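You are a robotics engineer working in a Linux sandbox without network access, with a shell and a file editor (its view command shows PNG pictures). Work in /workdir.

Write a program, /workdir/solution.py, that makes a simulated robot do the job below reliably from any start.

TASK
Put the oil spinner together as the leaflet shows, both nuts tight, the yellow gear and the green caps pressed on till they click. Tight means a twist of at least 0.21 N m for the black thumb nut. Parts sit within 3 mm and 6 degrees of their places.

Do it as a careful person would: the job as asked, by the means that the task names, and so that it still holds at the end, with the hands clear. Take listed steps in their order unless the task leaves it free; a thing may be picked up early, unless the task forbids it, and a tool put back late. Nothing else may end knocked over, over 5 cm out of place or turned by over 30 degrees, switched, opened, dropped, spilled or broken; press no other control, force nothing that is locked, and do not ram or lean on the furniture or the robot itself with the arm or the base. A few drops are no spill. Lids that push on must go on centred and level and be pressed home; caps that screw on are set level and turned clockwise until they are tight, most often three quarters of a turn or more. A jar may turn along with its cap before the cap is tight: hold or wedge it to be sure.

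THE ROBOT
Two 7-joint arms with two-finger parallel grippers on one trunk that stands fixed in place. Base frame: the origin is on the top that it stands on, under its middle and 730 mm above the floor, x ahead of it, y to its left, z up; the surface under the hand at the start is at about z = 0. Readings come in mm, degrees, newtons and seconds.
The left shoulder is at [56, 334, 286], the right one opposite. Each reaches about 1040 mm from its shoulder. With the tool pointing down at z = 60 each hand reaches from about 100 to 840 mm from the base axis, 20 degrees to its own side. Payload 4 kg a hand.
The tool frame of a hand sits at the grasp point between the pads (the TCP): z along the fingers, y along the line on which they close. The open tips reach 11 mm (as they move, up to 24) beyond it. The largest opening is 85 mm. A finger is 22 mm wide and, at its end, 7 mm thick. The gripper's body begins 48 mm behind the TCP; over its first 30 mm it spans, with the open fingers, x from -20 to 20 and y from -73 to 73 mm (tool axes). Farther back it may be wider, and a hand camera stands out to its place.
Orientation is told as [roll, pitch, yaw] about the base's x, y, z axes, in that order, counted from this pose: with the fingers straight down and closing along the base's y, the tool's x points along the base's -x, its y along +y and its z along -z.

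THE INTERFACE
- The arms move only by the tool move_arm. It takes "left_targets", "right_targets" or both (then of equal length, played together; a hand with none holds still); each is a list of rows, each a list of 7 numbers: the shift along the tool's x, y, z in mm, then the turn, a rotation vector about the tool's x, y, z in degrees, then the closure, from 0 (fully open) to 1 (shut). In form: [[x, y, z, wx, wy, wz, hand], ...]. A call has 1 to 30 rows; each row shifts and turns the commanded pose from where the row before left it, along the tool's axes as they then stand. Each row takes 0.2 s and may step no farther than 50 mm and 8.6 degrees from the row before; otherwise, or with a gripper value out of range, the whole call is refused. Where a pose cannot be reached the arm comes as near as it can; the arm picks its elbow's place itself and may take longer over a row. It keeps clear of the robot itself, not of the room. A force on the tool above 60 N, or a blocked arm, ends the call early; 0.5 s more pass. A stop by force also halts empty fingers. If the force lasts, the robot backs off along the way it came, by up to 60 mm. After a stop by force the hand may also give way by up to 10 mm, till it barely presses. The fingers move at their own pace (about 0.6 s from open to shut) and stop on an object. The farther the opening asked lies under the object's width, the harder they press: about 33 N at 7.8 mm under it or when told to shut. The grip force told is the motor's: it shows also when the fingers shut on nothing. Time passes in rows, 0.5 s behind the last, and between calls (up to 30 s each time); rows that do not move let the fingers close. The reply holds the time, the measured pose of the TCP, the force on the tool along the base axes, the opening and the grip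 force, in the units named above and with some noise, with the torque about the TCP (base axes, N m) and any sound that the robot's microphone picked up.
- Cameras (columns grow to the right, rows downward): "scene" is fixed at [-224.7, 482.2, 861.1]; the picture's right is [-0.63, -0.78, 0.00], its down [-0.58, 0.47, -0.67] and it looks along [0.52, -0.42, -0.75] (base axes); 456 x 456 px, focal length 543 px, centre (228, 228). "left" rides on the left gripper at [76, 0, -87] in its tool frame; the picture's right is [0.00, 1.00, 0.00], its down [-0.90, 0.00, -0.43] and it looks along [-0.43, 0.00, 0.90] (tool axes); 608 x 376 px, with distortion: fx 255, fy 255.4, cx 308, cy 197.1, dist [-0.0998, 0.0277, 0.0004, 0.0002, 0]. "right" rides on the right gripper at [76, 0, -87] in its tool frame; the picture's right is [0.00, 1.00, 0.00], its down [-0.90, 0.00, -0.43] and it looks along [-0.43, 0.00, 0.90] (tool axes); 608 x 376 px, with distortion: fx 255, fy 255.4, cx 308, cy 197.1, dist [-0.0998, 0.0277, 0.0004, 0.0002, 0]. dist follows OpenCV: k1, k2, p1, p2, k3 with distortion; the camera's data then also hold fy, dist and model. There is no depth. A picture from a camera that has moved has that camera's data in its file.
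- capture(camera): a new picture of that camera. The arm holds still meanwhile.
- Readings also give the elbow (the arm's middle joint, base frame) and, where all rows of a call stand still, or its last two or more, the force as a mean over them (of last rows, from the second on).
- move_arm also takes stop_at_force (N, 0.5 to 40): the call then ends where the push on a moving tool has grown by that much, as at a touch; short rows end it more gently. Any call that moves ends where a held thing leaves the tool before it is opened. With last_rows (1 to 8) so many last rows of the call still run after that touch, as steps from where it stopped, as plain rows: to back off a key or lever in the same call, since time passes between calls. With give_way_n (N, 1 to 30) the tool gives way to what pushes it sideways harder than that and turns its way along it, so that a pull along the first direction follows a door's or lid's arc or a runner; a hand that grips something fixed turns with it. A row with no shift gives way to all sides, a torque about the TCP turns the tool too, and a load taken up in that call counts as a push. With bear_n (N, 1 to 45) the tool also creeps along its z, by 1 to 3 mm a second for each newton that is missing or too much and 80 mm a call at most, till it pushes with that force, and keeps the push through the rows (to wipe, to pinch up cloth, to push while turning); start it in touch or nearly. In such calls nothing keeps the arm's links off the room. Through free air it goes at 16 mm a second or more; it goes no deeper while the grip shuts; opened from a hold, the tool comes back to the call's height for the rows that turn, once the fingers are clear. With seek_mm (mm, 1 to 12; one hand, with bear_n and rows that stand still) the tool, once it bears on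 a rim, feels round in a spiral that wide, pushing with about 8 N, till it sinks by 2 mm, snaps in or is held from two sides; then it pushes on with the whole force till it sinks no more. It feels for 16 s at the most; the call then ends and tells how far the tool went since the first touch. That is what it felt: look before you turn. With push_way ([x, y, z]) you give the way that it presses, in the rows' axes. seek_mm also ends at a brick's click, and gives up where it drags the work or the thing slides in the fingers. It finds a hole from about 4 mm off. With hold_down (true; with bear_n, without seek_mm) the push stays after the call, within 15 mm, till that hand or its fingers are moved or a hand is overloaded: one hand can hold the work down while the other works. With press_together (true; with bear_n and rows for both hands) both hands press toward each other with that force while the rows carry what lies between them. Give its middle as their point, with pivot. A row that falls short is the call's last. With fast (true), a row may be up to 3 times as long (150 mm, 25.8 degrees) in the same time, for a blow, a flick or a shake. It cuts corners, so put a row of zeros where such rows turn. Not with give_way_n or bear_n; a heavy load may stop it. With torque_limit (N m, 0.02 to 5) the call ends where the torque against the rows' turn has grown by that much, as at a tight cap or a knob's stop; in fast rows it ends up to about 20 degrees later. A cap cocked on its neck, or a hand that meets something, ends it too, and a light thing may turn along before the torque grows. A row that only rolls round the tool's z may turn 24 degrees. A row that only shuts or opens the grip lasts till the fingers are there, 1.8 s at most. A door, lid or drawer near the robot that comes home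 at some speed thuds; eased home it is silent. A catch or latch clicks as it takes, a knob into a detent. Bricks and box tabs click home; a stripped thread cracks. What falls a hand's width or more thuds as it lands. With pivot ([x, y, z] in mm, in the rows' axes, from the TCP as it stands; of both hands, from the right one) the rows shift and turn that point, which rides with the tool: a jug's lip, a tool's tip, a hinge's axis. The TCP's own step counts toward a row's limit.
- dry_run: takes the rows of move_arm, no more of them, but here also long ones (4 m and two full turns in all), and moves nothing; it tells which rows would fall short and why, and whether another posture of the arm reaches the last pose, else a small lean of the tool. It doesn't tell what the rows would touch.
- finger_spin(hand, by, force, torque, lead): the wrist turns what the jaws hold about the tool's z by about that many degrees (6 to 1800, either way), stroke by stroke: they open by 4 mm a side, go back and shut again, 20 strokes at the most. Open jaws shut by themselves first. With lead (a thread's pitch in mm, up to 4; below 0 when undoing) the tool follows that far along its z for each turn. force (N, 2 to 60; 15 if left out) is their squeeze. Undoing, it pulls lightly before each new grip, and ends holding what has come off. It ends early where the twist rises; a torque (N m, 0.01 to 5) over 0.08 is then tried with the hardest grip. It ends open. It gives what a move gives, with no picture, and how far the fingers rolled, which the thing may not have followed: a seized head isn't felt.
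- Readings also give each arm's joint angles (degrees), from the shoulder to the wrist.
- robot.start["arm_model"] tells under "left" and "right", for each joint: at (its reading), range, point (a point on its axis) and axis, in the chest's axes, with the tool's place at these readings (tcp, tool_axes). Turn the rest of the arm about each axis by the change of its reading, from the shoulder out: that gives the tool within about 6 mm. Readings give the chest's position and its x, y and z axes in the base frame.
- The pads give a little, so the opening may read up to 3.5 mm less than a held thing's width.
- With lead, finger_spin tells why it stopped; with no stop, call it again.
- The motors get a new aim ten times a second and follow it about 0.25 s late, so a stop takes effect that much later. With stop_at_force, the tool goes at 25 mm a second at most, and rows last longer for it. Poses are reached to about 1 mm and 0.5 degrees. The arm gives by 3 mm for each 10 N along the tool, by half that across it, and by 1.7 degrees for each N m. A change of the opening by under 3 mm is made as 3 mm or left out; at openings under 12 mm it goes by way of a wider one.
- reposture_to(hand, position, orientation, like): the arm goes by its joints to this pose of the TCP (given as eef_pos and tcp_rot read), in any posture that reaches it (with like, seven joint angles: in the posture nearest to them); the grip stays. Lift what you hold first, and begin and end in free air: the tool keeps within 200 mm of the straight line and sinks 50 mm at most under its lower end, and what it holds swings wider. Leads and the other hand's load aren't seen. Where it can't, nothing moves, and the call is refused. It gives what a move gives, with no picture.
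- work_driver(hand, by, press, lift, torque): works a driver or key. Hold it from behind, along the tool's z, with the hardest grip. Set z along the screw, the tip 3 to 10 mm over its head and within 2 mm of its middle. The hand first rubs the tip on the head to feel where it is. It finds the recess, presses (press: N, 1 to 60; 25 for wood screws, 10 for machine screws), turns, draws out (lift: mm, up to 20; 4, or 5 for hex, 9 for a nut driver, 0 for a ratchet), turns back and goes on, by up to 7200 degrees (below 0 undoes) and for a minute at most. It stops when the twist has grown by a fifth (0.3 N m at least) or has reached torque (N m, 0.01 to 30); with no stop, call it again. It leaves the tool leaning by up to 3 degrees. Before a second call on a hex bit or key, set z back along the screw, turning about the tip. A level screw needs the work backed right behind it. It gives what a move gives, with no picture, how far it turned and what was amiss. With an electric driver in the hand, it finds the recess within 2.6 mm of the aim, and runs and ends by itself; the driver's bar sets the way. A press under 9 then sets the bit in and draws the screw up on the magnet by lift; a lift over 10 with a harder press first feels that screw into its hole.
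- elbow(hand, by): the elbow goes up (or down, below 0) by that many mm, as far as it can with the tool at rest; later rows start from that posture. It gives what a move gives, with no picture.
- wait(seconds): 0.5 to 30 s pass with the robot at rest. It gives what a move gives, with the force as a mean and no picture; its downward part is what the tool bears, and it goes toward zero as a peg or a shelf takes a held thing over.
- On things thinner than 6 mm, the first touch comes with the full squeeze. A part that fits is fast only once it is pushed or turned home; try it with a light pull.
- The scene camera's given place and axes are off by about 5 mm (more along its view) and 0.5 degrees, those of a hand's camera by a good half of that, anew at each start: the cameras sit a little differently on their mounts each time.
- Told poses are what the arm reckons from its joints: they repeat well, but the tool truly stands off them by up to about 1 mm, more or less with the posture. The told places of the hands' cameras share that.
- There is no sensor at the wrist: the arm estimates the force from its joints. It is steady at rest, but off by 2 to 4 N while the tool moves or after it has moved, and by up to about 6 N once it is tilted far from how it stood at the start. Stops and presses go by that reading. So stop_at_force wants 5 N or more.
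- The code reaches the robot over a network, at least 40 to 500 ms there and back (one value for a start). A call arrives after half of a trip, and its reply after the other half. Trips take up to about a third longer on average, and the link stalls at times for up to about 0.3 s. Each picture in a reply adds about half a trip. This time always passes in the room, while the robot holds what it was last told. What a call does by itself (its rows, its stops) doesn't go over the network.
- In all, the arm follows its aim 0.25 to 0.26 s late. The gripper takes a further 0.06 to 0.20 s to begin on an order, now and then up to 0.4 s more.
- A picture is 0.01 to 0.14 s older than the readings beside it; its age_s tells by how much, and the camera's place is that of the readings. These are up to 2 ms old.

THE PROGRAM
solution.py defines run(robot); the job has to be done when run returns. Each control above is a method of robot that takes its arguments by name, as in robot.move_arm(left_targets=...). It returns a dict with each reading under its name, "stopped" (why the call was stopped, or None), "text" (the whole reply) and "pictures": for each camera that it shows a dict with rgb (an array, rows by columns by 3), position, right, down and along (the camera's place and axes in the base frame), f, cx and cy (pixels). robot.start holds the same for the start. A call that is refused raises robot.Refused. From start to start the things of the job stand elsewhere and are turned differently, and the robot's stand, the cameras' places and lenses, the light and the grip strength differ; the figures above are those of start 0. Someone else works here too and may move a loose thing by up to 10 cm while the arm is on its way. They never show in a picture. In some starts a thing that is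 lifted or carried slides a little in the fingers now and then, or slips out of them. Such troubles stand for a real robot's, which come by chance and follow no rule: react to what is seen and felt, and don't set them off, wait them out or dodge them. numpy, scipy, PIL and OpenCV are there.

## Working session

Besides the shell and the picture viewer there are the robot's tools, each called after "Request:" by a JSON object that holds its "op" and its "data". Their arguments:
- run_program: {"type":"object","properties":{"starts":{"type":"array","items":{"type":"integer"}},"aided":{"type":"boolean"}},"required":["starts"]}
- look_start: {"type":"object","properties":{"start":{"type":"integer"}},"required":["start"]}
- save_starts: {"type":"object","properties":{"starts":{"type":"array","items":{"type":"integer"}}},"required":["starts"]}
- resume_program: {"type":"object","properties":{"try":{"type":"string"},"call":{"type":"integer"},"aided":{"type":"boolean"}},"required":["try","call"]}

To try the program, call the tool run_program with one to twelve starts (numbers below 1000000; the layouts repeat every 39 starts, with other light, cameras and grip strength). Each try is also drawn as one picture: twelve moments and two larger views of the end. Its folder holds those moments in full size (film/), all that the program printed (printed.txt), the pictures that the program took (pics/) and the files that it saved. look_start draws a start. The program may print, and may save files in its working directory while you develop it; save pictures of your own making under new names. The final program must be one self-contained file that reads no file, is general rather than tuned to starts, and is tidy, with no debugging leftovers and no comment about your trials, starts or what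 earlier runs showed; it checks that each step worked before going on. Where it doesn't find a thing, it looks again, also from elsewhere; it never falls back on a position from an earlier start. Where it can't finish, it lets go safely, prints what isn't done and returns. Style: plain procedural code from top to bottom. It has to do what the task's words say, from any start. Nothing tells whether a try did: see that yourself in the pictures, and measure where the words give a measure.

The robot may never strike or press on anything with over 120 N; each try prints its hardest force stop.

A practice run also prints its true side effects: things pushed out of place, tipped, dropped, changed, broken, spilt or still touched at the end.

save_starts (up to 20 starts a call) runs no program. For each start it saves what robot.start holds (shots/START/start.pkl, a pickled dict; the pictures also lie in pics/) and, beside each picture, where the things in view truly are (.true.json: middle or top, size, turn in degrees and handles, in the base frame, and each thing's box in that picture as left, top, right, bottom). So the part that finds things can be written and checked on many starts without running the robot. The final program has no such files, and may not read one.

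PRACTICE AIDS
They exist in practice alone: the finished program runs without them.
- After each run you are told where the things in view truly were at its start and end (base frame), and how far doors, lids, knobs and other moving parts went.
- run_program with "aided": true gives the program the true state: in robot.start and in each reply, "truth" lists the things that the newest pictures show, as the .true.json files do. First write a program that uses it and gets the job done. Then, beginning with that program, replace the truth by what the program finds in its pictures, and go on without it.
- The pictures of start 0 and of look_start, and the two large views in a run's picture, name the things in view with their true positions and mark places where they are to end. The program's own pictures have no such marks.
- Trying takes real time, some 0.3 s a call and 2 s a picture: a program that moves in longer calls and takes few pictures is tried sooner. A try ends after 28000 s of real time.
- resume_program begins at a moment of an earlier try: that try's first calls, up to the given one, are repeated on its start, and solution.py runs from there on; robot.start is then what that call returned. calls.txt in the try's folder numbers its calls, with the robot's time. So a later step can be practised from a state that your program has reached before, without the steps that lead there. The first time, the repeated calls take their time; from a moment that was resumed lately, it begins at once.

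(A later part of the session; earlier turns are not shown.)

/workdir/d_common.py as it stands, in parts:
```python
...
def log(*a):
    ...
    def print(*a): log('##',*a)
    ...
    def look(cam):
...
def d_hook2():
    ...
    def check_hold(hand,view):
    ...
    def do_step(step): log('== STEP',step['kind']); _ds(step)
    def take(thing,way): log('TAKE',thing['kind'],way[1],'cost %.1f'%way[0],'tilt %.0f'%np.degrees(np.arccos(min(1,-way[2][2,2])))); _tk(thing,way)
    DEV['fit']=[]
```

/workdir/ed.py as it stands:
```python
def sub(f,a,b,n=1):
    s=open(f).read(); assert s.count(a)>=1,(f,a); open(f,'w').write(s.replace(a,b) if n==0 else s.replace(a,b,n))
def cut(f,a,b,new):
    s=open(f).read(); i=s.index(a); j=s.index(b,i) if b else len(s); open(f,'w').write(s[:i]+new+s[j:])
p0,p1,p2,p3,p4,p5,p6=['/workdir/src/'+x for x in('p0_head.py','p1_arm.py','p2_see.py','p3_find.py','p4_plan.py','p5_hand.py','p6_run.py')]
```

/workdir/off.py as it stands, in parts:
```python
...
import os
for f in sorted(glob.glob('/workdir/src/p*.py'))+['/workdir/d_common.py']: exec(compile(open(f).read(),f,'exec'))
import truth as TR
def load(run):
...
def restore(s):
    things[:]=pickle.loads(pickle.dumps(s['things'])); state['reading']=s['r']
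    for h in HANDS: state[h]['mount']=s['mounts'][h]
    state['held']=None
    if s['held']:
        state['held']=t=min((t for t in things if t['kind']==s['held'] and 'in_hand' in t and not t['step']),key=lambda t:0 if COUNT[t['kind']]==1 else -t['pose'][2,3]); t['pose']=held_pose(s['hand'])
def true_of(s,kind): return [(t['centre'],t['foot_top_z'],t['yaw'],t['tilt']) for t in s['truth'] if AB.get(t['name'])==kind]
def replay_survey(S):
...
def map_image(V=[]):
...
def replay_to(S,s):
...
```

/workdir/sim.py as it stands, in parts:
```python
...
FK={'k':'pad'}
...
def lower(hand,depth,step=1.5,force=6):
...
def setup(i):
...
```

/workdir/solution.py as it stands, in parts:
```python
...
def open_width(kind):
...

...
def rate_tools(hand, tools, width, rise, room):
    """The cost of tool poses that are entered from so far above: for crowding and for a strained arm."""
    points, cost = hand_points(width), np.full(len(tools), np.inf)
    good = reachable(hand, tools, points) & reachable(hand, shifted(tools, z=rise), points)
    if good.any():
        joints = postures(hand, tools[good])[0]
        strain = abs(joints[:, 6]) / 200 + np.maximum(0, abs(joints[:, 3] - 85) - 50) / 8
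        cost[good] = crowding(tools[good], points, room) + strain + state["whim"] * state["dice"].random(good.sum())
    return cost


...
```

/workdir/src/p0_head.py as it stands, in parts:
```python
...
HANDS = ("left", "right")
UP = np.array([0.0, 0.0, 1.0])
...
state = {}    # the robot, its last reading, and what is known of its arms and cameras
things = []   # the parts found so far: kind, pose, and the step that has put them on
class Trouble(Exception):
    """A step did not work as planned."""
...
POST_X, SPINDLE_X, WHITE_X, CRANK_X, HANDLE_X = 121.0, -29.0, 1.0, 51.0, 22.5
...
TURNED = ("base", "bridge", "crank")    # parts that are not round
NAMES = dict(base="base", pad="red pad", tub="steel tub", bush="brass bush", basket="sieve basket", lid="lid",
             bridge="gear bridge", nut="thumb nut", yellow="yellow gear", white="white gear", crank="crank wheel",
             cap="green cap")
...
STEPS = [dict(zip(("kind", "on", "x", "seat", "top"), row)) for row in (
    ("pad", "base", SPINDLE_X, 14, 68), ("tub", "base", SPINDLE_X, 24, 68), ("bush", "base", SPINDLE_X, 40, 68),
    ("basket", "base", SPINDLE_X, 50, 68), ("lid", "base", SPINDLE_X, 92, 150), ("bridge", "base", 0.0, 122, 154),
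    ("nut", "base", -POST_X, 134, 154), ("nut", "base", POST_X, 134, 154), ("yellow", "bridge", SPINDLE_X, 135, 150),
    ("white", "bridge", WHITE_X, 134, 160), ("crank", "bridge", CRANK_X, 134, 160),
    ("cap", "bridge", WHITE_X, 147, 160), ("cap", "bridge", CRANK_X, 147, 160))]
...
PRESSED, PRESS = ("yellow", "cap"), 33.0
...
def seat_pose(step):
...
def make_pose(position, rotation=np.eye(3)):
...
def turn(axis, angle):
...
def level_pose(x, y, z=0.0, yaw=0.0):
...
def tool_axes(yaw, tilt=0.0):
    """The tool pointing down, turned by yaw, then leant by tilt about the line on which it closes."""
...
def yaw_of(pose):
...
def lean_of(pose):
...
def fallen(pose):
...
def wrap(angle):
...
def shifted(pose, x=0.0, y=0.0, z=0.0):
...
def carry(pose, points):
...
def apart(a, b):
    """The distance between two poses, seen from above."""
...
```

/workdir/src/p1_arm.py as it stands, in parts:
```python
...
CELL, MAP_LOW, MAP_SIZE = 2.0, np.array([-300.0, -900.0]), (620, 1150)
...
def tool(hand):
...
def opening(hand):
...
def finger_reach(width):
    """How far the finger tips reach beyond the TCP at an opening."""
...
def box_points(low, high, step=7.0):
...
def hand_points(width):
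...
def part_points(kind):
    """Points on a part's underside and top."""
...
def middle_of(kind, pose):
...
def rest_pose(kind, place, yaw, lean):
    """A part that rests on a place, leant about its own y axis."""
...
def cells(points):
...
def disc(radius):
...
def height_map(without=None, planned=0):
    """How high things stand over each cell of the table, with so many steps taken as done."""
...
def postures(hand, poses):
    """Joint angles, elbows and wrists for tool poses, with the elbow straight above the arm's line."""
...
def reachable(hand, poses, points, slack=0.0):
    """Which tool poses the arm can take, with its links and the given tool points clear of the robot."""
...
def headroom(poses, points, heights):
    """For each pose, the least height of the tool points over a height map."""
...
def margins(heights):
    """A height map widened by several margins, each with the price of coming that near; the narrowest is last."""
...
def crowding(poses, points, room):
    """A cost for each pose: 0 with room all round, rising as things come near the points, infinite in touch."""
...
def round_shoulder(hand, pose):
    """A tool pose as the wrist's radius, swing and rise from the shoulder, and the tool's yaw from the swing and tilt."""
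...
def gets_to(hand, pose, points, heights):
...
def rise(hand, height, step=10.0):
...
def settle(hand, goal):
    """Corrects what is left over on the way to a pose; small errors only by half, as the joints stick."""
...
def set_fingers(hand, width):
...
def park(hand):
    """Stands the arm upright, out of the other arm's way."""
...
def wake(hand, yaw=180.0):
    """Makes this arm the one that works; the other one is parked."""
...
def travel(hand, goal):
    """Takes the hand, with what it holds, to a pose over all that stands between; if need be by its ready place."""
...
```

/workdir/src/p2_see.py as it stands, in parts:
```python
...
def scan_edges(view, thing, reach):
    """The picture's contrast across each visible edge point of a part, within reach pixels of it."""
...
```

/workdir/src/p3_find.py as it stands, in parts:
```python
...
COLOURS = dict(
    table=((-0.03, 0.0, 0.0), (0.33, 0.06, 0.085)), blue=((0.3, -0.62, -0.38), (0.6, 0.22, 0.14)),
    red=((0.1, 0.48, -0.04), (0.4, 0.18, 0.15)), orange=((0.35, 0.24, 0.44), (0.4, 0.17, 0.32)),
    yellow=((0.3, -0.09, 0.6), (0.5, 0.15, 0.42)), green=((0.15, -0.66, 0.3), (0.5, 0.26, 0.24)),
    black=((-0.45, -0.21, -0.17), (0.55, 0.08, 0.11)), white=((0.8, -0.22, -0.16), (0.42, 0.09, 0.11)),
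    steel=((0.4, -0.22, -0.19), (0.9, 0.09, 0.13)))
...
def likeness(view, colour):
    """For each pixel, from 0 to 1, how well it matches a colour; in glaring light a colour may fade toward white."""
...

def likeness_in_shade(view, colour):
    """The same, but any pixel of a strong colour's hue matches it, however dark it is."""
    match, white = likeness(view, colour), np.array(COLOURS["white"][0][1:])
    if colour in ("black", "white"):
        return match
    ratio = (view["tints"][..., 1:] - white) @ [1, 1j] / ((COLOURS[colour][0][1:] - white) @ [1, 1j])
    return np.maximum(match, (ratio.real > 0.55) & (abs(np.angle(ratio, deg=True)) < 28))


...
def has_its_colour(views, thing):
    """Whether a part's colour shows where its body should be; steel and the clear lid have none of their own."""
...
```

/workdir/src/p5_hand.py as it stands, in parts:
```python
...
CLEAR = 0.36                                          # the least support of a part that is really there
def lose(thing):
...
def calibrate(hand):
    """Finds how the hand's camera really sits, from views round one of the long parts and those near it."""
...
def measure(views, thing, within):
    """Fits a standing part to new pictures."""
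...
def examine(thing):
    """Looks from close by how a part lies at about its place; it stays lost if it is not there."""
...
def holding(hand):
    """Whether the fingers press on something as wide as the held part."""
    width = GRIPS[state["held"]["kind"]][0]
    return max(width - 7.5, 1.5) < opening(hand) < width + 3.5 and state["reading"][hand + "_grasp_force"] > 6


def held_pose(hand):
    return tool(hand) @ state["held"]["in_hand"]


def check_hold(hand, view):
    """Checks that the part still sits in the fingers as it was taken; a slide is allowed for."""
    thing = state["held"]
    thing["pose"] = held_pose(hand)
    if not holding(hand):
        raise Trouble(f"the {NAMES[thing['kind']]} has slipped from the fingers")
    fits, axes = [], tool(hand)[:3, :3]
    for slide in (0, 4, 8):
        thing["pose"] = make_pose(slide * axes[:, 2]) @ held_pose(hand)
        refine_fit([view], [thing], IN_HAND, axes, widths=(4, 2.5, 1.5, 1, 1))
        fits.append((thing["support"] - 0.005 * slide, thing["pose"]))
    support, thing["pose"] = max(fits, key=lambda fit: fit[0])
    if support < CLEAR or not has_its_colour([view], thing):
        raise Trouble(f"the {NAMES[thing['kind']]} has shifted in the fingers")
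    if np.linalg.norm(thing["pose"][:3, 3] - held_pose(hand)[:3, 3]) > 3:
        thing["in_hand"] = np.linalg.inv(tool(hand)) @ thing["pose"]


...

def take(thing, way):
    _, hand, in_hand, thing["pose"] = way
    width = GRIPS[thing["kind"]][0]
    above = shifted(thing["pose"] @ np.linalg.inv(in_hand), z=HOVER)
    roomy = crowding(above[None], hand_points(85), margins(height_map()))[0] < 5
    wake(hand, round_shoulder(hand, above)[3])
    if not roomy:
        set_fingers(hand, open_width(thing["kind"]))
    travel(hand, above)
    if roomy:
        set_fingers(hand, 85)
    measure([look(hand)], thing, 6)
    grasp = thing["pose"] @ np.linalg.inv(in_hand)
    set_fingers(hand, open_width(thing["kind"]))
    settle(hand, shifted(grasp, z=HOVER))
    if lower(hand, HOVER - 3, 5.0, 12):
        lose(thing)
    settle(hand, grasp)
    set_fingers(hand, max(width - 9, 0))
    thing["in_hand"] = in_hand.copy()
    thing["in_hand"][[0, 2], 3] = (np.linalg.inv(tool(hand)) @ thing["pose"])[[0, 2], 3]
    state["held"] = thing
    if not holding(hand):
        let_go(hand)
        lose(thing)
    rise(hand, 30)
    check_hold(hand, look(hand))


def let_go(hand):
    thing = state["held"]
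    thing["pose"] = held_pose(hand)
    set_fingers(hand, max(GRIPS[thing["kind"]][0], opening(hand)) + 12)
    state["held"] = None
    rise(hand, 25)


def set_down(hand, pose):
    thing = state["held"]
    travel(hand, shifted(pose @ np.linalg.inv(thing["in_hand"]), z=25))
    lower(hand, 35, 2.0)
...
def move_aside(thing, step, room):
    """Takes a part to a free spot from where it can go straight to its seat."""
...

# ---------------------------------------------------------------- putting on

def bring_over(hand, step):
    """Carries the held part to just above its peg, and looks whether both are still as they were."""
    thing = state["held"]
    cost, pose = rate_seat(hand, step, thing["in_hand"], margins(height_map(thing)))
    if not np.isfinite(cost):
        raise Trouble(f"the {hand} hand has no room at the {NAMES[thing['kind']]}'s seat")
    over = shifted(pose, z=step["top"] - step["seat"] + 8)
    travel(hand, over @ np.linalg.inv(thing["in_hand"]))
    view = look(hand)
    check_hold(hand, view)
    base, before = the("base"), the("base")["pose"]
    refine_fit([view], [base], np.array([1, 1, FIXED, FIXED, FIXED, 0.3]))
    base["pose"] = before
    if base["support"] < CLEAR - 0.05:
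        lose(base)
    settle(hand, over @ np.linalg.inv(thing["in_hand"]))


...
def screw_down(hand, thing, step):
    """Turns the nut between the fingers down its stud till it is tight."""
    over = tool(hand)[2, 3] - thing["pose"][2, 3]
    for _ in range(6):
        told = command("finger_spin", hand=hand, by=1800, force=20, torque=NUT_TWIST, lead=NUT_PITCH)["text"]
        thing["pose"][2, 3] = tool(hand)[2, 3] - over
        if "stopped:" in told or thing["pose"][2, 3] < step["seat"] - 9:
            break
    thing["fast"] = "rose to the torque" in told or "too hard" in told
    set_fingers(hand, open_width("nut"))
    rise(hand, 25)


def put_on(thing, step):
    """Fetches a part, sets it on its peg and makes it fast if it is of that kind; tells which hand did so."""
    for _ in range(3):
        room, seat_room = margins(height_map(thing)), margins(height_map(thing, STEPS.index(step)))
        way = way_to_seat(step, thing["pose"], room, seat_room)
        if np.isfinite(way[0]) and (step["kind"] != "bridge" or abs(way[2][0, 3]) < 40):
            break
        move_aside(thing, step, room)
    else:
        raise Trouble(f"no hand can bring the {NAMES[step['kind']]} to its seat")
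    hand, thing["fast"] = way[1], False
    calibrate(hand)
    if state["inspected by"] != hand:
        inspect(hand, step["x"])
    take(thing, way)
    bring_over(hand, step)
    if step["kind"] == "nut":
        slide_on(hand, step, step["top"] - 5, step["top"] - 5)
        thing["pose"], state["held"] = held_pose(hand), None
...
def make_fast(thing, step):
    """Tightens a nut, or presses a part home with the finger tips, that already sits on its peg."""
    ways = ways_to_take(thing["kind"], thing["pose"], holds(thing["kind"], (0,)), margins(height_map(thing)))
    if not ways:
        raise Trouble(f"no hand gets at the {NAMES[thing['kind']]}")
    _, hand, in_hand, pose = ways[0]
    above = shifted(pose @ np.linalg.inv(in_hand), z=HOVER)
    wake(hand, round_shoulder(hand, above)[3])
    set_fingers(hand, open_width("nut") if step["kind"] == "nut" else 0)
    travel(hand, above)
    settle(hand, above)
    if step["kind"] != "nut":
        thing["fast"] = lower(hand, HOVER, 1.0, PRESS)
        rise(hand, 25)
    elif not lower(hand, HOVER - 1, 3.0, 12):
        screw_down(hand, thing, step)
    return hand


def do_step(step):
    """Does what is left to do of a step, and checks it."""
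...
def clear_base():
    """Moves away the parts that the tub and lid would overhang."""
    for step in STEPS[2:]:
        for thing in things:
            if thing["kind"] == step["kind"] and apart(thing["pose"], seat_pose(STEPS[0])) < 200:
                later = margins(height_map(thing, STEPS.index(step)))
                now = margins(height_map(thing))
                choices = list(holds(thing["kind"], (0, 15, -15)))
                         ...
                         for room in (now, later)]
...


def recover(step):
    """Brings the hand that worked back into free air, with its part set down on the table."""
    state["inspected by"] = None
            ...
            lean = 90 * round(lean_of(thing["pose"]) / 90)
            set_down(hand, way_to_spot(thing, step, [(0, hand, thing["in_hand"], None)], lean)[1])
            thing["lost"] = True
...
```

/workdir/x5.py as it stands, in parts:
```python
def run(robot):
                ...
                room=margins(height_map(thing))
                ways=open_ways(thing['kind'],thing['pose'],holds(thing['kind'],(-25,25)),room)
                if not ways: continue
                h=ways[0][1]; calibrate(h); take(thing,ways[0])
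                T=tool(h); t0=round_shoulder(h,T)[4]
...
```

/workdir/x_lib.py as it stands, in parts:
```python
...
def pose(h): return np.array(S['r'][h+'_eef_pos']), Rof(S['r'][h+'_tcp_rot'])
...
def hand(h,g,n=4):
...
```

View /workdir/v/a.png

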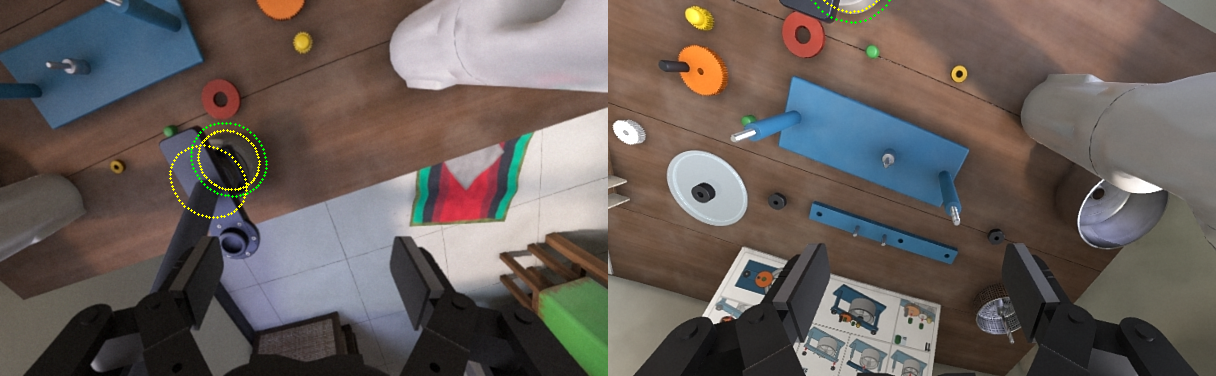

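```bash
cd /workdir; rm -rf src_old1; cp -r src src_old3; cat > src/p4_plan.py <<'EOF'


# ---------------------------------------------------------------- choosing the hand, the hold and the place

GRIPS = {    # the width between the pads; the heights over the part's underside of the finger tips and of the held band's top
    "pad": (56, 1.5, 10), "tub": (3, 52, 74), "bush": (22, 1.5, 10), "basket": (8, 70, 100), "lid": (32, 12, 26),
    "bridge": (32, 1.5, 12), "nut": (30, 4, 16), "yellow": (22, 3, 11.5), "white": (34, 1.5, 12),
    "crank": (62, 1.5, 12), "cap": (16, 4, 14)}
PEGS = dict(bridge=[(WHITE_X, 8), (CRANK_X, 8)], crank=[(HANDLE_X, 13.6)])    # where along the part, and how thick
TUB_WALL, HOVER = 69.3, 50.0
ALL_TURNS = tuple(range(0, 360, 15))
SIGHT = np.linspace([6, 0, 0], [76, 0, -137], 20)    # the line from a held part to the camera when that hovers over it


def make_hold(price, tips, axes, width, play=7.0):
    """A hold, from the finger tips' place and the tool's axes in the part's frame; the open fingers leave some play."""
    in_hand = np.linalg.inv(make_pose(tips - finger_reach(width) * axes[:, 2], axes))
    return dict(price=price, in_hand=in_hand, width=width, open=width + 2 * play, slack=0.0)


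def holds(kind, tilts):
    """The plain holds of a standing part."""
    width, tip, _ = GRIPS[kind]
    offsets = dict(tub=[(0, TUB_WALL), (0, -TUB_WALL)], bridge=[(x, 0) for x in (0, -30, 30, -60, 60, -85, 85)])
    yaws = dict(bridge=(0, 180), crank=(0, 180, 30, -30, 150, -150, 55, -55, 125, -125))
    return [make_hold(abs(tilt) / 2.5 + abs(x) / 6 + abs(np.sin(np.radians(yaw))),
                      np.array([x, y, tip + 11 * abs(np.sin(np.radians(tilt)))]), tool_axes(yaw, tilt), width,
                      10.0 if width < 10 else 7.0)
            for tilt, (x, y), yaw in product(tilts, offsets.get(kind, [(0, 0)]), yaws.get(kind, [0]))]


def seat_holds(kind):
    """The holds with which a part can be put on."""
    return holds(kind, (0,) if kind in ("bridge", "nut") + PRESSED else (0, 8, -8))


def turning_holds(kind, lean, goal):
    """The holds that bring a part from one lean to another; each covers as much of it as the floor allows."""
    if lean < 40:
        return [dict(hold, price=hold["price"] / 2, in_hand=hold["in_hand"] @ level_pose(0, 0, 0, spin))
                for hold in holds(kind, (0, 15, -15, 30, -30)) for spin in ([0] if kind in TURNED else [0, 180])]
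    width, low, high = GRIPS[kind]
    band, tips = np.linspace(low, high, 12)[:, None] * UP, box_points((-12, 0, low - 12), (12, 0, high + 12), 0.7)
    rests, found = [rest_pose(kind, 0 * UP, 0, angle) for angle in (lean, goal)], []
    for yaw, tilt in product((0, 180), range(-40, 61, 10)):
        axes, after = turn("y", -lean) @ tool_axes(yaw, tilt), tilt + (lean - goal) * (1 if yaw else -1)
        clear = np.min([carry(rest, tips + x * axes[:, 0])[:, 2] for rest in rests for x in (-11, 11)], 0) > 1.3
        on_pad = (band - tips[:, None]) @ axes
        cover = clear * np.clip(np.minimum(11 - abs(on_pad[..., 0]), -on_pad[..., 2]), 0, 4).mean(1)
        if -42 < after < 62 and cover.max() > 0.3:
            found.append(make_hold(2 / cover.max() + (abs(tilt) + abs(after)) / 20, tips[cover.argmax()], axes, width))
    return found


def end_holds(kind, lean):
    """The holds of a small part that lies on its side, by its two ends."""
    length = part_points(kind)[:, 2].max()
    return [make_hold(3 + abs(tilt) / 5, np.array([GRIPS[kind][0] / 2 - 3 - abs(tilt) / 5, 0, length / 2]),
                      turn("y", -90) @ tool_axes(yaw, tilt), length)
            for yaw, tilt in product((90, -90), (0, 20, -20)) if abs(lean - 90) < 10 and length < 30]


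def peg_holds(kind):
    """The holds of a standing part by an axle or a handle."""
    return [make_hold(6 + abs(x) / 6 + abs(tilt) / 2.5, np.array([x, 0, 16 + abs(tilt) / 5]), tool_axes(yaw, tilt), width)
            for (x, width), yaw, tilt in product(PEGS.get(kind, []), ALL_TURNS, (0, 20, -20))]


def cramped(choices):
    """Some holds varied for a tight place: off the part's middle, higher up, with less play and nearer to the robot."""
    return [dict(hold, price=hold["price"] + 5 + abs(x) + z, in_hand=shifted(hold["in_hand"], x, 0, z),
                 open=max(hold["width"] + 7, 13), slack=1.0)
            for hold, x, z in product(choices, (0, -6, 6), (0, 3))]


def rate_tools(hand, tools, width, rise, room, slack=0.0):
    """The cost of tool poses that are entered from so far above: for crowding, a blocked view and a strained arm."""
    points, cost = hand_points(round(width)), np.full(len(tools), np.inf)
    good = reachable(hand, tools, points, slack) & reachable(hand, shifted(tools, z=rise), points, slack)
    if good.any():
        joints = postures(hand, tools[good])[0]
        strain = abs(joints[:, 6]) / 200 + np.maximum(0, abs(joints[:, 3] - 85) - 50) / 8
        strain += np.maximum(0, abs(joints[:, 6]) - 162) + np.maximum(0, abs(joints[:, 4]) - 50) / 5
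        cost[good] = (crowding(tools[good], points, room) + 8 * (headroom(tools[good], SIGHT, room[2][0]) < 0)
                      + strain + state["whim"] * state["dice"].random(good.sum()))
    return cost


def view_pose(hand, point, yaw, aside=51.0):
    """The tool pose, nearest to a yaw, that puts the camera so far aside of a point and lets it see what is under it."""
    yaws, heights = yaw + np.array(ALL_TURNS), height_map()
    tools = np.array([make_pose(point + (aside - 76) * tool_axes(a)[:, 0], tool_axes(a)) for a in yaws])
    cost = rate_tools(hand, tools, 85, 0, margins(heights)) + abs(wrap(yaws - yaw)) / 12
    for index in np.argsort(cost)[:min(np.isfinite(cost).sum(), 6)]:
        if gets_to(hand, tools[index], hand_points(85), heights):
            return tools[index]
    return None


def rate_hold(hand, kind, pose, hold, rise, room):
    """The way for a hand to hold a part so at a pose, with its cost; a round part is turned to suit the hand."""
    spins = ALL_TURNS if kind not in TURNED and abs(pose[2, 2]) > 0.99 else [0]
    poses = np.array([pose @ level_pose(0, 0, 0, spin) for spin in spins])
    cost = rate_tools(hand, poses @ np.linalg.inv(hold["in_hand"]), hold["open"], rise, room, hold["slack"])
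    return dict(hold, kind=kind, hand=hand, pose=poses[cost.argmin()], cost=cost.min())


def rate_seat(hand, step, hold, room):
    return rate_hold(hand, step["kind"], seat_pose(step), hold, step["top"] - step["seat"] + 10, room)


def ways_to_take(kind, pose, choices, room):
    """The ways to take a part with some holds, the cheapest first."""
    ways = [rate_hold(hand, kind, pose, hold, HOVER, room) for hand, hold in product(HANDS, choices)]
    for way in ways:
        way["cost"] += way["price"] + 0.7 * state[way["hand"]]["parked"]
    return sorted((way for way in ways if np.isfinite(way["cost"])), key=lambda way: way["cost"])


def is_open(way, rise, room):
    """Whether a hold is possible, and a route leads from the hand's ready place to the part held so far above."""
    points = np.vstack([hand_points(round(way["open"])), carry(way["in_hand"], part_points(way["kind"]))])
    return np.isfinite(way["cost"]) and gets_to(
        way["hand"], shifted(way["pose"], z=rise) @ np.linalg.inv(way["in_hand"]), points, room[-1][0])


def open_ways(thing, choices, room):
    """The cheapest few ways to take a part that a route leads to."""
    ways = ways_to_take(thing["kind"], thing["pose"], choices, room)[:150]
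    return list(islice((way for way in ways if is_open(way, 30, room)), 12))


def ways_to_move(thing, room):
    """The ways to take a standing part just to move it: plain ones, else those for a tight place."""
    plain = holds(thing["kind"], (0, 10, -10, 20, -20, 30, -30, 40, -40))
    return (open_ways(thing, plain + peg_holds(thing["kind"]), room)
            or open_ways(thing, cramped(plain) + peg_holds(thing["kind"]), room))


def way_to_seat(step, pose, room, seat_room):
    """The cheapest way for one hand to take a part from a pose to its seat; its cost is infinite if there is none."""
    best = dict(cost=np.inf)
    for way in ways_to_take(step["kind"], pose, seat_holds(step["kind"]), room):
        if way["cost"] < best["cost"]:
            seat = rate_seat(way["hand"], step, way, seat_room)
            stretch = max(0, apart(seat["pose"], make_pose(state[way["hand"]]["shoulder"])) - 620)
            cost = way["cost"] + seat["cost"] / 2 + stretch / 12
            if cost < best["cost"] and is_open(way, 30, room) and is_open(seat, step["top"] - step["seat"] + 8, seat_room):
                best = dict(way, cost=cost)
    return best


def free_spots(thing, lean, heights):
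    """Poses on the bare table where a part has room at a lean, the nearest and roomiest first."""
    blocked = np.maximum(heights, np.where(state["table"], 0, 5)).astype(np.float32)
    clearance = cv2.distanceTransform((blocked == 0).astype(np.uint8), cv2.DIST_L2, 5) * CELL
    spots = np.argwhere(clearance[::12, ::12] > 30) * 12 * CELL + MAP_LOW
    yaws = range(0, 360, 30) if thing["kind"] in TURNED or lean % 180 else [0]
    poses = np.array([level_pose(x, y, 0, yaw) for (x, y), yaw in product(spots, yaws)]).reshape(-1, 4, 4)
    rest = rest_pose(thing["kind"], 0 * UP, 0, lean)
    outline = carry(rest, part_points(thing["kind"])[::3]) * [1, 1, 0] + 0.5 * UP
    cost = 3 * crowding(poses, outline, margins(cv2.dilate(blocked, disc(8))))
    cost += np.linalg.norm(poses[:, :2, 3] - thing["pose"][:2, 3], axis=1) / 150
    cost += (200 if fallen(thing["pose"]) else 60) / clearance[cells(poses[:, :3, 3])]
    return poses[np.argsort(cost)[:np.isfinite(cost).sum()]] @ rest


def way_to_spot(thing, step, ways, lean=0):
    """One of the ways to hold a part, and a free spot where it can be set down so at a lean and be taken well later."""
    kind, heights = thing["kind"], height_map(thing, len(STEPS))
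    room, best, tried = margins(heights), (np.inf, None, None), 0
    seat_room = margins(height_map(thing, STEPS.index(step)))
    takers = [hand for hand in HANDS if any(is_open(rate_seat(hand, step, hold, seat_room),
                                                    step["top"] - step["seat"] + 8, seat_room) for hold in seat_holds(kind))]
    turning = turning_holds(kind, lean, max(lean - 90, 0))
    for spot in free_spots(thing, lean, heights):
        reach = {hand: np.linalg.norm(spot[:2, 3] - state[hand]["shoulder"][:2]) for hand in HANDS}
        if not any(280 < reach[hand] < 680 for hand in (takers if takers and not lean else HANDS)):
            continue
        for way in ways:
            put = rate_hold(way["hand"], kind, spot, way, HOVER, room)
            if is_open(put, 25, room):
                later = ways_to_take(kind, put["pose"], turning, room) if lean else [way_to_seat(step, spot, room, seat_room)]
                cost = way["cost"] - ways[0]["cost"] + put["cost"] + min([50] + [next_way["cost"] for next_way in later])
                best = (cost + 0.1 * tried, way, put["pose"]) if cost + 0.1 * tried < best[0] else best
                tried += 1
                break
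        if best[0] < 5 + 7 * bool(lean) + 0.3 * tried or tried > 30:
            break
    if best[1] is None:
        raise Trouble(f"there is no free spot for the {NAMES[kind]}")
    return best[1:]
EOF
cat > /tmp/e.py <<'EOF'
from ed import *
sub(p5,'''    width = GRIPS[state["held"]["kind"]][0]
''','''    width = state["held"]["hold"]["width"]
''')
sub(p5,'''    return tool(hand) @ state["held"]["in_hand"]''','''    return tool(hand) @ state["held"]["hold"]["in_hand"]


def tool_at(pose):
    """The tool's pose with the held part at a pose."""
    return pose @ np.linalg.inv(state["held"]["hold"]["in_hand"])''')
sub(p1,'state["held"]["in_hand"]','state["held"]["hold"]["in_hand"]')
sub(p5,'''    if support < CLEAR or not has_its_colour([view], thing):''','''    if support < CLEAR or (support < 0.5 and not has_its_colour([view], thing)):''')
sub(p5,'''        thing["in_hand"] = np.linalg.inv(tool(hand)) @ thing["pose"]
''','''        thing["hold"]["in_hand"] = np.linalg.inv(tool(hand)) @ thing["pose"]
''')
cut(p5,'def take(thing, way):','# ---------------------------------------------------------------- putting on','''def take(thing, way):
    hand, thing["pose"], in_hand = way["hand"], way["pose"], way["in_hand"].copy()
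    above = shifted(thing["pose"] @ np.linalg.inv(in_hand), z=HOVER)
    roomy = not way["slack"] and crowding(above[None], hand_points(85), margins(height_map()))[0] < 5
    wake(hand, round_shoulder(hand, above)[3])
    if not roomy:
        set_fingers(hand, way["open"])
    travel(hand, above)
    if roomy:
        set_fingers(hand, 85)
    view = look(hand)
    if scan_edges(view, thing, 2):
        measure([view], thing, 6)
    grasp = thing["pose"] @ np.linalg.inv(in_hand)
    set_fingers(hand, way["open"])
    settle(hand, shifted(grasp, z=HOVER))
    if lower(hand, HOVER - 3, 5.0, 12):
        lose(thing)
    settle(hand, grasp)
    set_fingers(hand, max(way["width"] - 9, 0))
    in_hand[[0, 2], 3] = (np.linalg.inv(tool(hand)) @ thing["pose"])[[0, 2], 3]
    thing["hold"], state["held"] = dict(way, in_hand=in_hand), thing
    if not holding(hand):
        let_go(hand)
        lose(thing)
    rise(hand, 30)
    check_hold(hand, look(hand))


def let_go(hand):
    thing = state["held"]
    thing["pose"] = held_pose(hand)
    set_fingers(hand, max(thing["hold"]["width"], opening(hand)) + 12)
    state["held"] = None
    rise(hand, 25)


def set_down(hand, pose):
    thing = state["held"]
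    travel(hand, shifted(tool_at(pose), z=25))
    lower(hand, 35, 2.0)
    let_go(hand)
    thing["pose"] = level_pose(*(middle_of(thing["kind"], pose) if fallen(pose) else pose[:3, 3])[:2], 0, yaw_of(pose))


def move_to_spot(thing, step, ways, lean=0):
    """Takes a part in one of some ways to a free spot, and sets it down there at a lean."""
    if not ways:
        raise Trouble(f"no hand can take the {NAMES[thing['kind']]}")
    way, spot = way_to_spot(thing, step, ways, lean)
    calibrate(way["hand"])
    take(thing, way)
    set_down(way["hand"], spot)
    if fallen(way["pose"]) or way["width"] != GRIPS[thing["kind"]][0]:
        examine(thing)
    if thing["lost"]:
        lose(thing)


def stand_up(thing, step):
    """Turns a fallen part upright, or onto its side if it is upside down; where there is no room, lays it elsewhere."""
    kind, lean, room = thing["kind"], lean_of(thing["pose"]), margins(height_map(thing))
    for vary, goal in product((list, cramped), [0] + [90] * (lean >= 40) + [180] * (lean > 170)):
        ways = open_ways(thing, vary(turning_holds(kind, lean, goal) + end_holds(kind, lean) * (goal == 90)), room)
        if ways:
            break
    move_to_spot(thing, step, ways, goal)


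''')
sub(p5,'''    cost, pose = rate_seat(hand, step, thing["in_hand"], margins(height_map(thing)))
    if not np.isfinite(cost):''','''    seat = rate_seat(hand, step, thing["hold"], margins(height_map(thing)))
    if not np.isfinite(seat["cost"]):''')
sub(p5,'over = shifted(pose, z=step','over = shifted(seat["pose"], z=step')
sub(p5,'over @ np.linalg.inv(thing["in_hand"])','tool_at(over)',0)
sub(p5,'''    set_fingers(hand, open_width("nut"))
''','''    set_fingers(hand, seat_holds("nut")[0]["open"])
''')
sub(p5,'''        if np.isfinite(way[0]) and (step["kind"] != "bridge" or abs(way[2][0, 3]) < 40):
            break
        move_aside(thing, step, room)''','''        if np.isfinite(way["cost"]) and (step["kind"] != "bridge" or abs(way["in_hand"][0, 3]) < 40):
            break
        move_to_spot(thing, step, ways_to_move(thing, room))''')
sub(p5,'hand, thing["fast"] = way[1], False','hand, thing["fast"] = way["hand"], False')
sub(p5,'''    ways = ways_to_take(thing["kind"], thing["pose"], holds(thing["kind"], (0,)), margins(height_map(thing)))
''','''    ways = open_ways(thing, seat_holds(thing["kind"]), margins(height_map(thing)))
''')
sub(p5,'''    _, hand, in_hand, pose = ways[0]
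    above = shifted(pose @ np.linalg.inv(in_hand), z=HOVER)''','''    hand, above = ways[0]["hand"], shifted(ways[0]["pose"] @ np.linalg.inv(ways[0]["in_hand"]), z=HOVER)''')
sub(p5,'open_width("nut") if step','ways[0]["open"] if step')
cut(p5,'''                later = margins(height_map(thing, STEPS.index(step)))''','def recover','''                now, later = (ways_to_move(thing, margins(height_map(thing, done))) for done in (0, STEPS.index(step)))
                if now and (not later or later[0]["cost"] > now[0]["cost"] + 4.5):
                    move_to_spot(thing, step, now)


''')
sub(p5,'[(0, hand, thing["in_hand"], None)]','[thing["hold"]]')
sub(p3,'''    """The same, but any pixel of a strong colour's hue matches it, however dark it is."""
    match, white = likeness(view, colour), np.array(COLOURS["white"][0][1:])
    if colour in ("black", "white"):
        return match
''','''    """The same in deep shade or full glare: a strong colour's hue matches it, however dark or bright it is."""
    white, brightest = np.array(COLOURS["white"][0][1:]), view["image"].max(-1)
    match = np.maximum(likeness(view, colour), brightest < 30 if colour == "black" else brightest > 248)
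    if colour in ("black", "white"):
        return match
''')
sub(p3,'likeness_in_shade','likeness_in_any_light',0)
sub('d_common.py',"""log('TAKE',thing['kind'],way[1],'cost %.1f'%way[0],'tilt %.0f'%np.degrees(np.arccos(min(1,-way[2][2,2]))))""","""log('TAKE',thing['kind'],way['hand'],'cost %.1f'%way['cost'],'tilt %.0f'%np.degrees(np.arccos(min(1,-way['in_hand'][2,2]))),'w',way['width'],'open',way['open'])""")
sub('off.py',"""    state['held']=None
""","""    state['held']=None
    for t in things:
        if 'in_hand' in t: t['hold']=dict(in_hand=t['in_hand'],width=GRIPS[t['kind']][0])
""")
sub('off.py',"and 'in_hand' in t and not","and 'hold' in t and not")
sub('x5.py',"open_ways(thing['kind'],thing['pose'],holds","open_ways(thing,holds")
sub('x5.py',"ways[0][1]","ways[0]['hand']")
EOF
python3 /tmp/e.py; grep -n "open_width\|way\[[0-9]\]\|way_is_open\|move_aside" src/*; cat > t9.py <<'EOF'
exec(open('off.py').read()); import time
def show(ws): print([(w['hand'],round(w['cost'],1),w['width'],w['open'],round(round_shoulder(w['hand'],w['pose']@np.linalg.inv(w['in_hand']))[4])) for w in ws[:5]])
for run,k,n in (('026_start7','nut',7),('026_start10','bridge',5),('026_start13','pad',0)):
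    S=load('runs/'+run); replay_to(S,S[-1]); state['held']=None; t0=time.time()
    t=[t for t in things if t['kind']==k and not t['step']][0]
    if k=='nut': t['pose']=level_pose(260,612)
    if k=='bridge':
        show(ways_to_move(t,margins(height_map(t))))
        things[:]=[x for x in things if not x['step']]
    ws=ways_to_move(t,margins(height_map(t))); show(ws); t1=time.time()
    if ws: w,p=way_to_spot(t,STEPS[n],ws); print(p[:3,3],w['hand'])
    print(t1-t0,time.time()-t1)
EOF
python3 t9.py; cat sim.py simall.sh
```

```text
[('left', np.float64(0.2), 30, 44.0, 0), ('left', np.float64(4.2), 30, 44.0, -10), ('left', np.float64(4.4), 30, 44.0, 10), ('left', np.float64(8.1), 30, 44.0, -20), ('left', np.float64(8.7), 30, 44.0, 20)]
[276. 300.   0.] left
0.3357999324798584 1.1069188117980957
[('left', np.float64(9.2), 8, 22.0, 0), ('right', np.float64(9.6), 8, 22.0, 0), ('left', np.float64(14.2), 8, 22.0, 0), ('left', np.float64(14.3), 8, 22.0, 0), ('right', np.float64(14.5), 8, 22.0, 0)]
[('left', np.float64(9.2), 8, 22.0, 0), ('right', np.float64(9.6), 8, 22.0, 0), ('left', np.float64(14.2), 8, 22.0, 0), ('left', np.float64(14.3), 8, 22.0, 0), ('right', np.float64(14.5), 8, 22.0, 0)]
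[396.    12.55   0.  ] left
2.279714822769165 0.7337660789489746
[('right', np.float64(24.6), 56, 63, -20), ('right', np.float64(26.2), 56, 63, -30), ('right', np.float64(28.0), 56, 63, -20), ('right', np.float64(28.6), 56, 63, -20), ('right', np.float64(28.9), 56, 63, -30)]
[  12. -156.    0.] right
2.8568167686462402 0.8575642108917236
# kinematic dry run of the planner over all layouts
exec(open('off.py').read())
import json,time
class Fake:
    class Refused(Exception): pass
def fake_command(name,**k):
    r=state['reading']; r.update(stopped=None,text='')
    h=k.get('hand') or ('left' if 'left_targets' in k else 'right'); P=tool(h)
    if name=='move_arm':
        for row in k[h+'_targets']:
            P=P@nudge(np.array(row[:6])); w=85*(1-row[6])
        r[h+'_opening']=max(w,GRIPS[FK['k']][0]) if w<GRIPS[FK['k']][0] else w; r[h+'_grasp_force']=25
    elif name=='reposture_to': P=make_pose(k['position'],turn('xyz',k['orientation'])@TOOL_DOWN)
    r[h+'_eef_pos']=P[:3,3]; r[h+'_tcp_rot']=Rotation.from_matrix(P[:3,:3]@TOOL_DOWN).as_euler('xyz',degrees=True)
    j,e,w=postures(h,P[None]); r[h+'_elbow']=e[0]; r[h+'_joint angles']=j[0]
    return r
FK={'k':'pad'}
command=fake_command; look=lambda c:None; measure=lambda *a:None; check_hold=lambda *a:None
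def refine_fit(views,group,*a,**k):
    for t in group: t['support']=0.7
_take=take
def take(thing,way):
    FK['k']=thing['kind']; tilt=np.degrees(np.arccos(-way[2][2,2])); OUT.append('%s:%s%.0f%s'%(thing['kind'],way[1][0],way[0],'/t%d'%round(tilt) if tilt>1 else '')); _take(thing,way)
_sd=set_down
def set_down(h,p): OUT[-1]+='>(%d,%d)'%tuple(p[:2,3]); _sd(h,p)
def lower(hand,depth,step=1.5,force=6):
    follow(hand,[shifted(tool(hand),z=-(depth-(10 if step==2.0 else 5 if step==1.5 else 0)))]); return False
print=lambda *a:None
def setup(i):
    things.clear(); rb=Fake(); rb.start=pickle.load(open(f'shots/{i}/start.pkl','rb')); d_init(rb); state['reading']=dict(rb.start)
    for c in ['scene','right','left']: d_truth(json.load(open(f'shots/{i}/pics/000_{c}.true.json'))['things'])
    L=state.pop('leaf',None) or {9:(634,610),12:(634,610),20:(634,10),22:(634,210)}[i]; d_stub(*L[:2])
def on_peg(views,thing,step): thing['pose']=seat_pose(step); thing['fast']=True; return True
def screw_down(hand,thing,step): set_fingers(hand,44); rise(hand,25)
search_fit=lambda *a:None
if __name__=='__main__':
  for i in map(int,sys.argv[1:]):
    setup(i); OUT=[]; t0=time.time()
    try:
        cl=state['clutter']; state['clutter']=0*cl
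        for h in HANDS: park(h)
        state['clutter']=cl; clear_base(); OUT.append('|')
        for step in STEPS:
            if not any(t['kind']==step['kind'] and not t['step'] for t in things): OUT.append('NO-'+step['kind']); continue
            do_step(step)
        for h in HANDS: park(h)
    except Trouble as e: OUT.append('FAIL '+str(e))
    builtins.print(i,'%.0fs'%(time.time()-t0),' '.join(OUT),flush=True)
cd /workdir; (python3 sim.py $(seq 0 2 38) > v/s1.txt 2>&1 &  python3 sim.py $(seq 1 2 37) > v/s2.txt 2>&1; wait) ; cat v/s1.txt v/s2.txt | sort -n > v/s.txt
python3 - <<'P'
import re
for l in open('/workdir/v/s.txt'):
    print(re.sub(r' \w+:[lr][0-4](?= |$)','',l.strip())[:300])
P
```

```bash
cd /workdir; cat > /tmp/e.py <<'EOF'
from ed import *
cut(p5,'''                now, later = (ways_to_move''','def recover','''                rooms = [margins(height_map(thing, done)) for done in (0, STEPS.index(step))]
                now, later = (ways_to_move(thing, room) for room in rooms)
                overhung = headroom(thing["pose"][None], part_points(thing["kind"]), rooms[1][2][0])[0] < -20
                if now and (overhung or not later or later[0]["cost"] > now[0]["cost"] + 4.5):
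                    move_to_spot(thing, step, now)


''')
sub('sim.py',"FK['k']=thing['kind']; tilt=np.degrees(np.arccos(-way[2][2,2])); OUT.append('%s:%s%.0f%s'%(thing['kind'],way[1][0],way[0],","FK['k']=way['width']; tilt=np.degrees(np.arccos(min(1,-way['in_hand'][2,2]))); OUT.append('%s:%s%.0f%s'%(thing['kind'],way['hand'][0],way['cost'],")
sub('sim.py',"GRIPS[FK['k']][0]","FK['k']",0)
sub('sim.py',"FK={'k':'pad'}","FK={'k':50}; scan_edges=lambda *a:None; examine=lambda t:None")
EOF
python3 /tmp/e.py; time sh simall.sh
```

```text
0 22s | pad:l5 bush:l5 lid:r5 bridge:r9>(420,-180) yellow:r9/t20>(444,84) white:r4/t8 crank:l5 cap:r8/t10>(444,-84)
1 17s | pad:r5 bush:l5 lid:l5 nut:l9 white:r5/t8 cap:l6/t10>(444,300)
2 20s bridge:l4>(564,443) | bush:l5 lid:l5 white:l4/t8 crank:l5
3 21s bridge:l2>(587,540) | bush:l8/t20>(132,60) bush:r5 lid:l5 nut:l9/t20>(276,516) nut:l8/t10>(444,372) white:l4/t8 crank:l6
4 19s | pad:l5 bush:l5/t8 lid:l4/t8 bridge:l7>(420,-60) nut:l9 white:r5 crank:r6 cap:l5
5 21s nut:l15/t30>(-12,612) nut:l6/t10>(444,492) | pad:r15/t8 bush:l6/t8 lid:l5 bridge:l7>(347,563) white:r10/t8 FAIL no hand can take the crank wheel
6 18s | pad:l5 bush:l7/t8 lid:r4/t8 bridge:r8 white:l9/t20>(324,-444) white:r5/t8 crank:l5
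7 13s | pad:r9/t8 bush:r5 lid:l5 bridge:r7 nut:l9/t20>(396,228) white:r4/t8 crank:r7 cap:r6/t10>(444,156) cap:r12
8 12s | pad:l5 bush:l8 lid:r5 bridge:r7 white:l5/t8 crank:l5 cap:l5
9 21s bridge:l2>(444,852) | bush:r1>(324,228) bush:l6 lid:l5 yellow:r1>(348,300) white:l12/t8 crank:l14/t30>(61,610) crank:l5 cap:l5
10 17s bridge:l2>(347,540) | bush:l5 lid:l4/t8 white:r11/t8 crank:r6 cap:r8/t10>(420,108) cap:l11
11 19s bridge:l2>(276,636) | pad:r9/t20>(180,108) pad:l8/t8 bush:l5/t8 lid:l5 nut:l6/t10>(444,420) yellow:r1>(204,84) white:l4/t8 crank:l9/t8
12 24s | pad:r9/t20>(372,396) pad:l5 bush:r1>(324,228) bush:l6 lid:l5 nut:l18/t30>(420,900) yellow:l4/t10>(324,444) white:r1>(324,228) white:l6 crank:l5 cap:l11/t20>(420,828)
13 25s cap:r13/t30>(36,-132) | pad:r23/t20>(11,-204) pad:l6 bush:r6 lid:l4/t8 white:l11/t8 cap:l10
14 26s bridge:l2>(227,588) | pad:l5 bush:r9/t20>(60,108) bush:r5/t8 lid:l4/t8 white:l5/t8 crank:l11/t8 cap:r12/t20>(396,84) cap:r6/t10>(396,252)
15 28s bridge:l7>(36,-156) | bush:l4/t8 lid:l5 white:r4/t8 crank:l7 cap:l5 cap:l5
16 21s bridge:l2>(564,467) | pad:r5 bush:r5 lid:l5 nut:l11/t20>(444,276) white:l5 crank:l6 cap:l5
17 19s | pad:l9/t8 bush:r5 lid:r4/t8 white:r13/t30>(60,-612) white:r5/t8 crank:r10/t8
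18 21s | pad:l5 bush:r6/t8 lid:l5 bridge:l13 white:l5/t8 crank:l5 cap:l7/t10>(324,-228)
19 26s bridge:r1>(132,83) | bush:r7/t8 lid:r5 nut:r8/t10>(444,108) white:r4/t8 crank:l5
20 21s bridge:r1>(83,180) | pad:l5 bush:r8 lid:l5 nut:r4/t10>(132,60) white:l5/t8
21 27s bridge:l7>(492,539) | pad:r7 bush:l6/t8 lid:r7 nut:r5>(396,252) white:r5/t8 crank:l9 cap:l4/t10>(108,-84)
22 30s bridge:r2>(444,179) nut:l5>(420,396) | bush:r6 lid:l5 nut:r5/t10>(132,228) white:r4/t8 crank:r9/t20>(133,82) crank:r6 cap:r10
23 29s | pad:r5/t10>(60,204) pad:r5 bush:l5/t8 lid:r5 bridge:r13 yellow:l7/t10>(276,-12) white:l4/t8 crank:r5/t10>(81,132) crank:r5
24 28s bridge:r2>(420,132) | pad:l5 bush:l5/t8 lid:l4/t8 nut:r1>(156,60) nut:r17/t20>(420,348) white:l4/t8 cap:l11/t20>(420,300)
25 14s | pad:l8 bush:r13/t8 lid:l4/t8 white:l5/t8 crank:l5
26 21s bridge:l1>(395,492) | pad:l7/t8 NO-bush lid:l5 nut:l15/t30>(444,348) white:r5/t8 crank:l5
27 22s | pad:r5 bush:l5 lid:l5 bridge:l9>(420,-108) NO-nut white:l4/t8 cap:l10
28 19s bush:l9/t20>(60,-204) | pad:r13/t30>(-60,-588) FAIL the right hand has no way to [ -65. -597.   50.]
29 18s | pad:l8/t8 bush:l5 lid:r5 white:r8 crank:r5
30 28s bridge:r7>(179,203) | pad:l5 bush:r5/t8 lid:r5 nut:r8/t10>(444,228) yellow:r6/t10>(444,-36) white:r4/t10>(132,-60) white:r5/t8 cap:r5
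31 21s bridge:r2>(59,179) | pad:l5 bush:l5 lid:l4/t8 white:l4/t8 crank:r6
32 14s | pad:l9/t8 bush:l6 lid:l5 white:l4/t8 crank:r1>(321,228) crank:l5 cap:l10 cap:l6/t10>(420,564)
33 20s | pad:l5 bush:l5 lid:l5 bridge:l8 yellow:l8/t20>(84,-108) white:l8/t8 crank:l12/t20>(349,-325) crank:r5 cap:r16/t20>(444,-36) cap:r8/t10>(444,132)
34 21s | pad:r5 bush:r17/t8 lid:l5 bridge:l7>(420,-252) white:l4/t8 crank:l5
35 20s | pad:l5 bush:l5/t8 lid:l4/t8 bridge:l7>(444,36) white:l4/t8
36 19s | pad:r5 bush:l6 lid:l5 bridge:l7>(444,-35) nut:r5/t10>(204,324) yellow:l5 white:l4/t8 cap:l5
37 21s bridge:r7>(108,84) | pad:r9/t20>(324,-468) pad:r5 bush:r5 lid:r5 nut:r8/t10>(444,12) white:l11/t8 crank:l5
38 17s | pad:l5 bush:r5/t8 lid:l5/t8 white:l7/t8 crank:l5 cap:l5 cap:r5
real	6m59.163s
user	13m31.281s
sys	0m4.615s
```

```bash
cd /workdir; cat > /tmp/e.py <<'EOF'
from ed import *
sub(p4,'''        cost[good] = (crowding(tools[good], points, room) + 8 * (headroom(tools[good], SIGHT, room[2][0]) < 0)
                      + strain + state["whim"] * state["dice"].random(good.sum()))
''','''        cost[good] = crowding(tools[good], points, room) + strain + state["whim"] * state["dice"].random(good.sum())
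''')
sub(p4,'for crowding, a blocked view and a strained arm','for crowding and for a strained arm')
sub(p4,'def rate_hold(hand, kind, pose, hold, rise, room):','def rate_hold(hand, kind, pose, hold, room, rise=HOVER, unseen=8.0):')
sub(p4,'''    cost = rate_tools(hand, poses @ np.linalg.inv(hold["in_hand"]), hold["open"], rise, room, hold["slack"])
''','''    tools = poses @ np.linalg.inv(hold["in_hand"])
    cost = rate_tools(hand, tools, hold["open"], rise, room, hold["slack"]) + unseen * (headroom(tools, SIGHT, room[2][0]) < 0)
''')
sub(p4,'hold, step["top"] - step["seat"] + 10, room)','hold, room, step["top"] - step["seat"] + 10, 0.0)')
sub(p4,'pose, hold, HOVER, room)','pose, hold, room)')
sub(p4,'spot, way, HOVER, room)','spot, way, room)')
sub(p4,'np.linspace([6, 0, 0], [76, 0, -137], 20)','np.linspace([10, 0, -5], [76, 0, -137], 20)')
EOF
python3 /tmp/e.py; cat > t9.py <<'EOF'
import sys; sys.argv=['x']; exec(open('sim.py').read())
_pr=plan_route
def plan_route(hand,a,b,*r):
    x=_pr(hand,a,b,*r); LOG.append((hand,a[:3,3].round(),round_shoulder(hand,a).round(),b[:3,3].round(),round_shoulder(hand,b).round(),x is not None)); return x
LOG=[]; setup(28); OUT=[]
builtins.print([(t['kind'],t['pose'][:2,3].round().tolist()) for t in things])
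try:
    cl=state['clutter']; state['clutter']=0*cl
    for h in HANDS: park(h)
    state['clutter']=cl; clear_base(); do_step(STEPS[0])
except Trouble as e: builtins.print(e)
builtins.print(OUT)
for l in LOG[-5:]: builtins.print(l)
cv2.imwrite('v/a.png',map_image())
EOF
python3 t9.py
```

```text
[('base', [206.0, -99.0]), ('pad', [-29.0, -260.0]), ('tub', [70.0, 178.0]), ('bush', [78.0, -80.0]), ('basket', [258.0, 173.0]), ('lid', [279.0, -358.0]), ('bridge', [305.0, -89.0]), ('white', [-8.0, -148.0]), ('crank', [19.0, -437.0]), ('yellow', [354.0, -119.0]), ('nut', [391.0, 111.0]), ('nut', [368.0, 2.0]), ('cap', [350.0, -179.0]), ('cap', [97.0, -158.0])]
the right hand has no way to [ -65. -597.   50.]
['bush:l9/t20>(60,-204)', 'pad:r13/t30>(-60,-588)']
('right', array([311., -65., 268.]), array([365.,  46., 292.,  29.,   0.]), array([ -37., -253.,   75.]), array([278., 140.,  57., 178., -30.]), True)
('right', array([ -37., -253.,   55.]), array([278., 140.,  37., 178., -30.]), array([ -65., -597.,   50.]), array([ 449., -117.,   32.,  177.,  -30.]), False)
('right', array([ -37., -253.,   55.]), array([278., 140.,  37., 178., -30.]), array([ 370., -280.,  320.]), array([394.,   9., 333., 180., -15.]), False)
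('right', array([ 370., -280.,  320.]), array([394.,   9., 333., 180., -15.]), array([ 370., -280.,  320.]), array([394.,   8., 333., 177., -15.]), True)
('right', array([ 370., -280.,  320.]), array([394.,   8., 333., 177., -15.]), array([ -65., -597.,   50.]), array([ 449., -117.,   32.,  177.,  -30.]), True)
```

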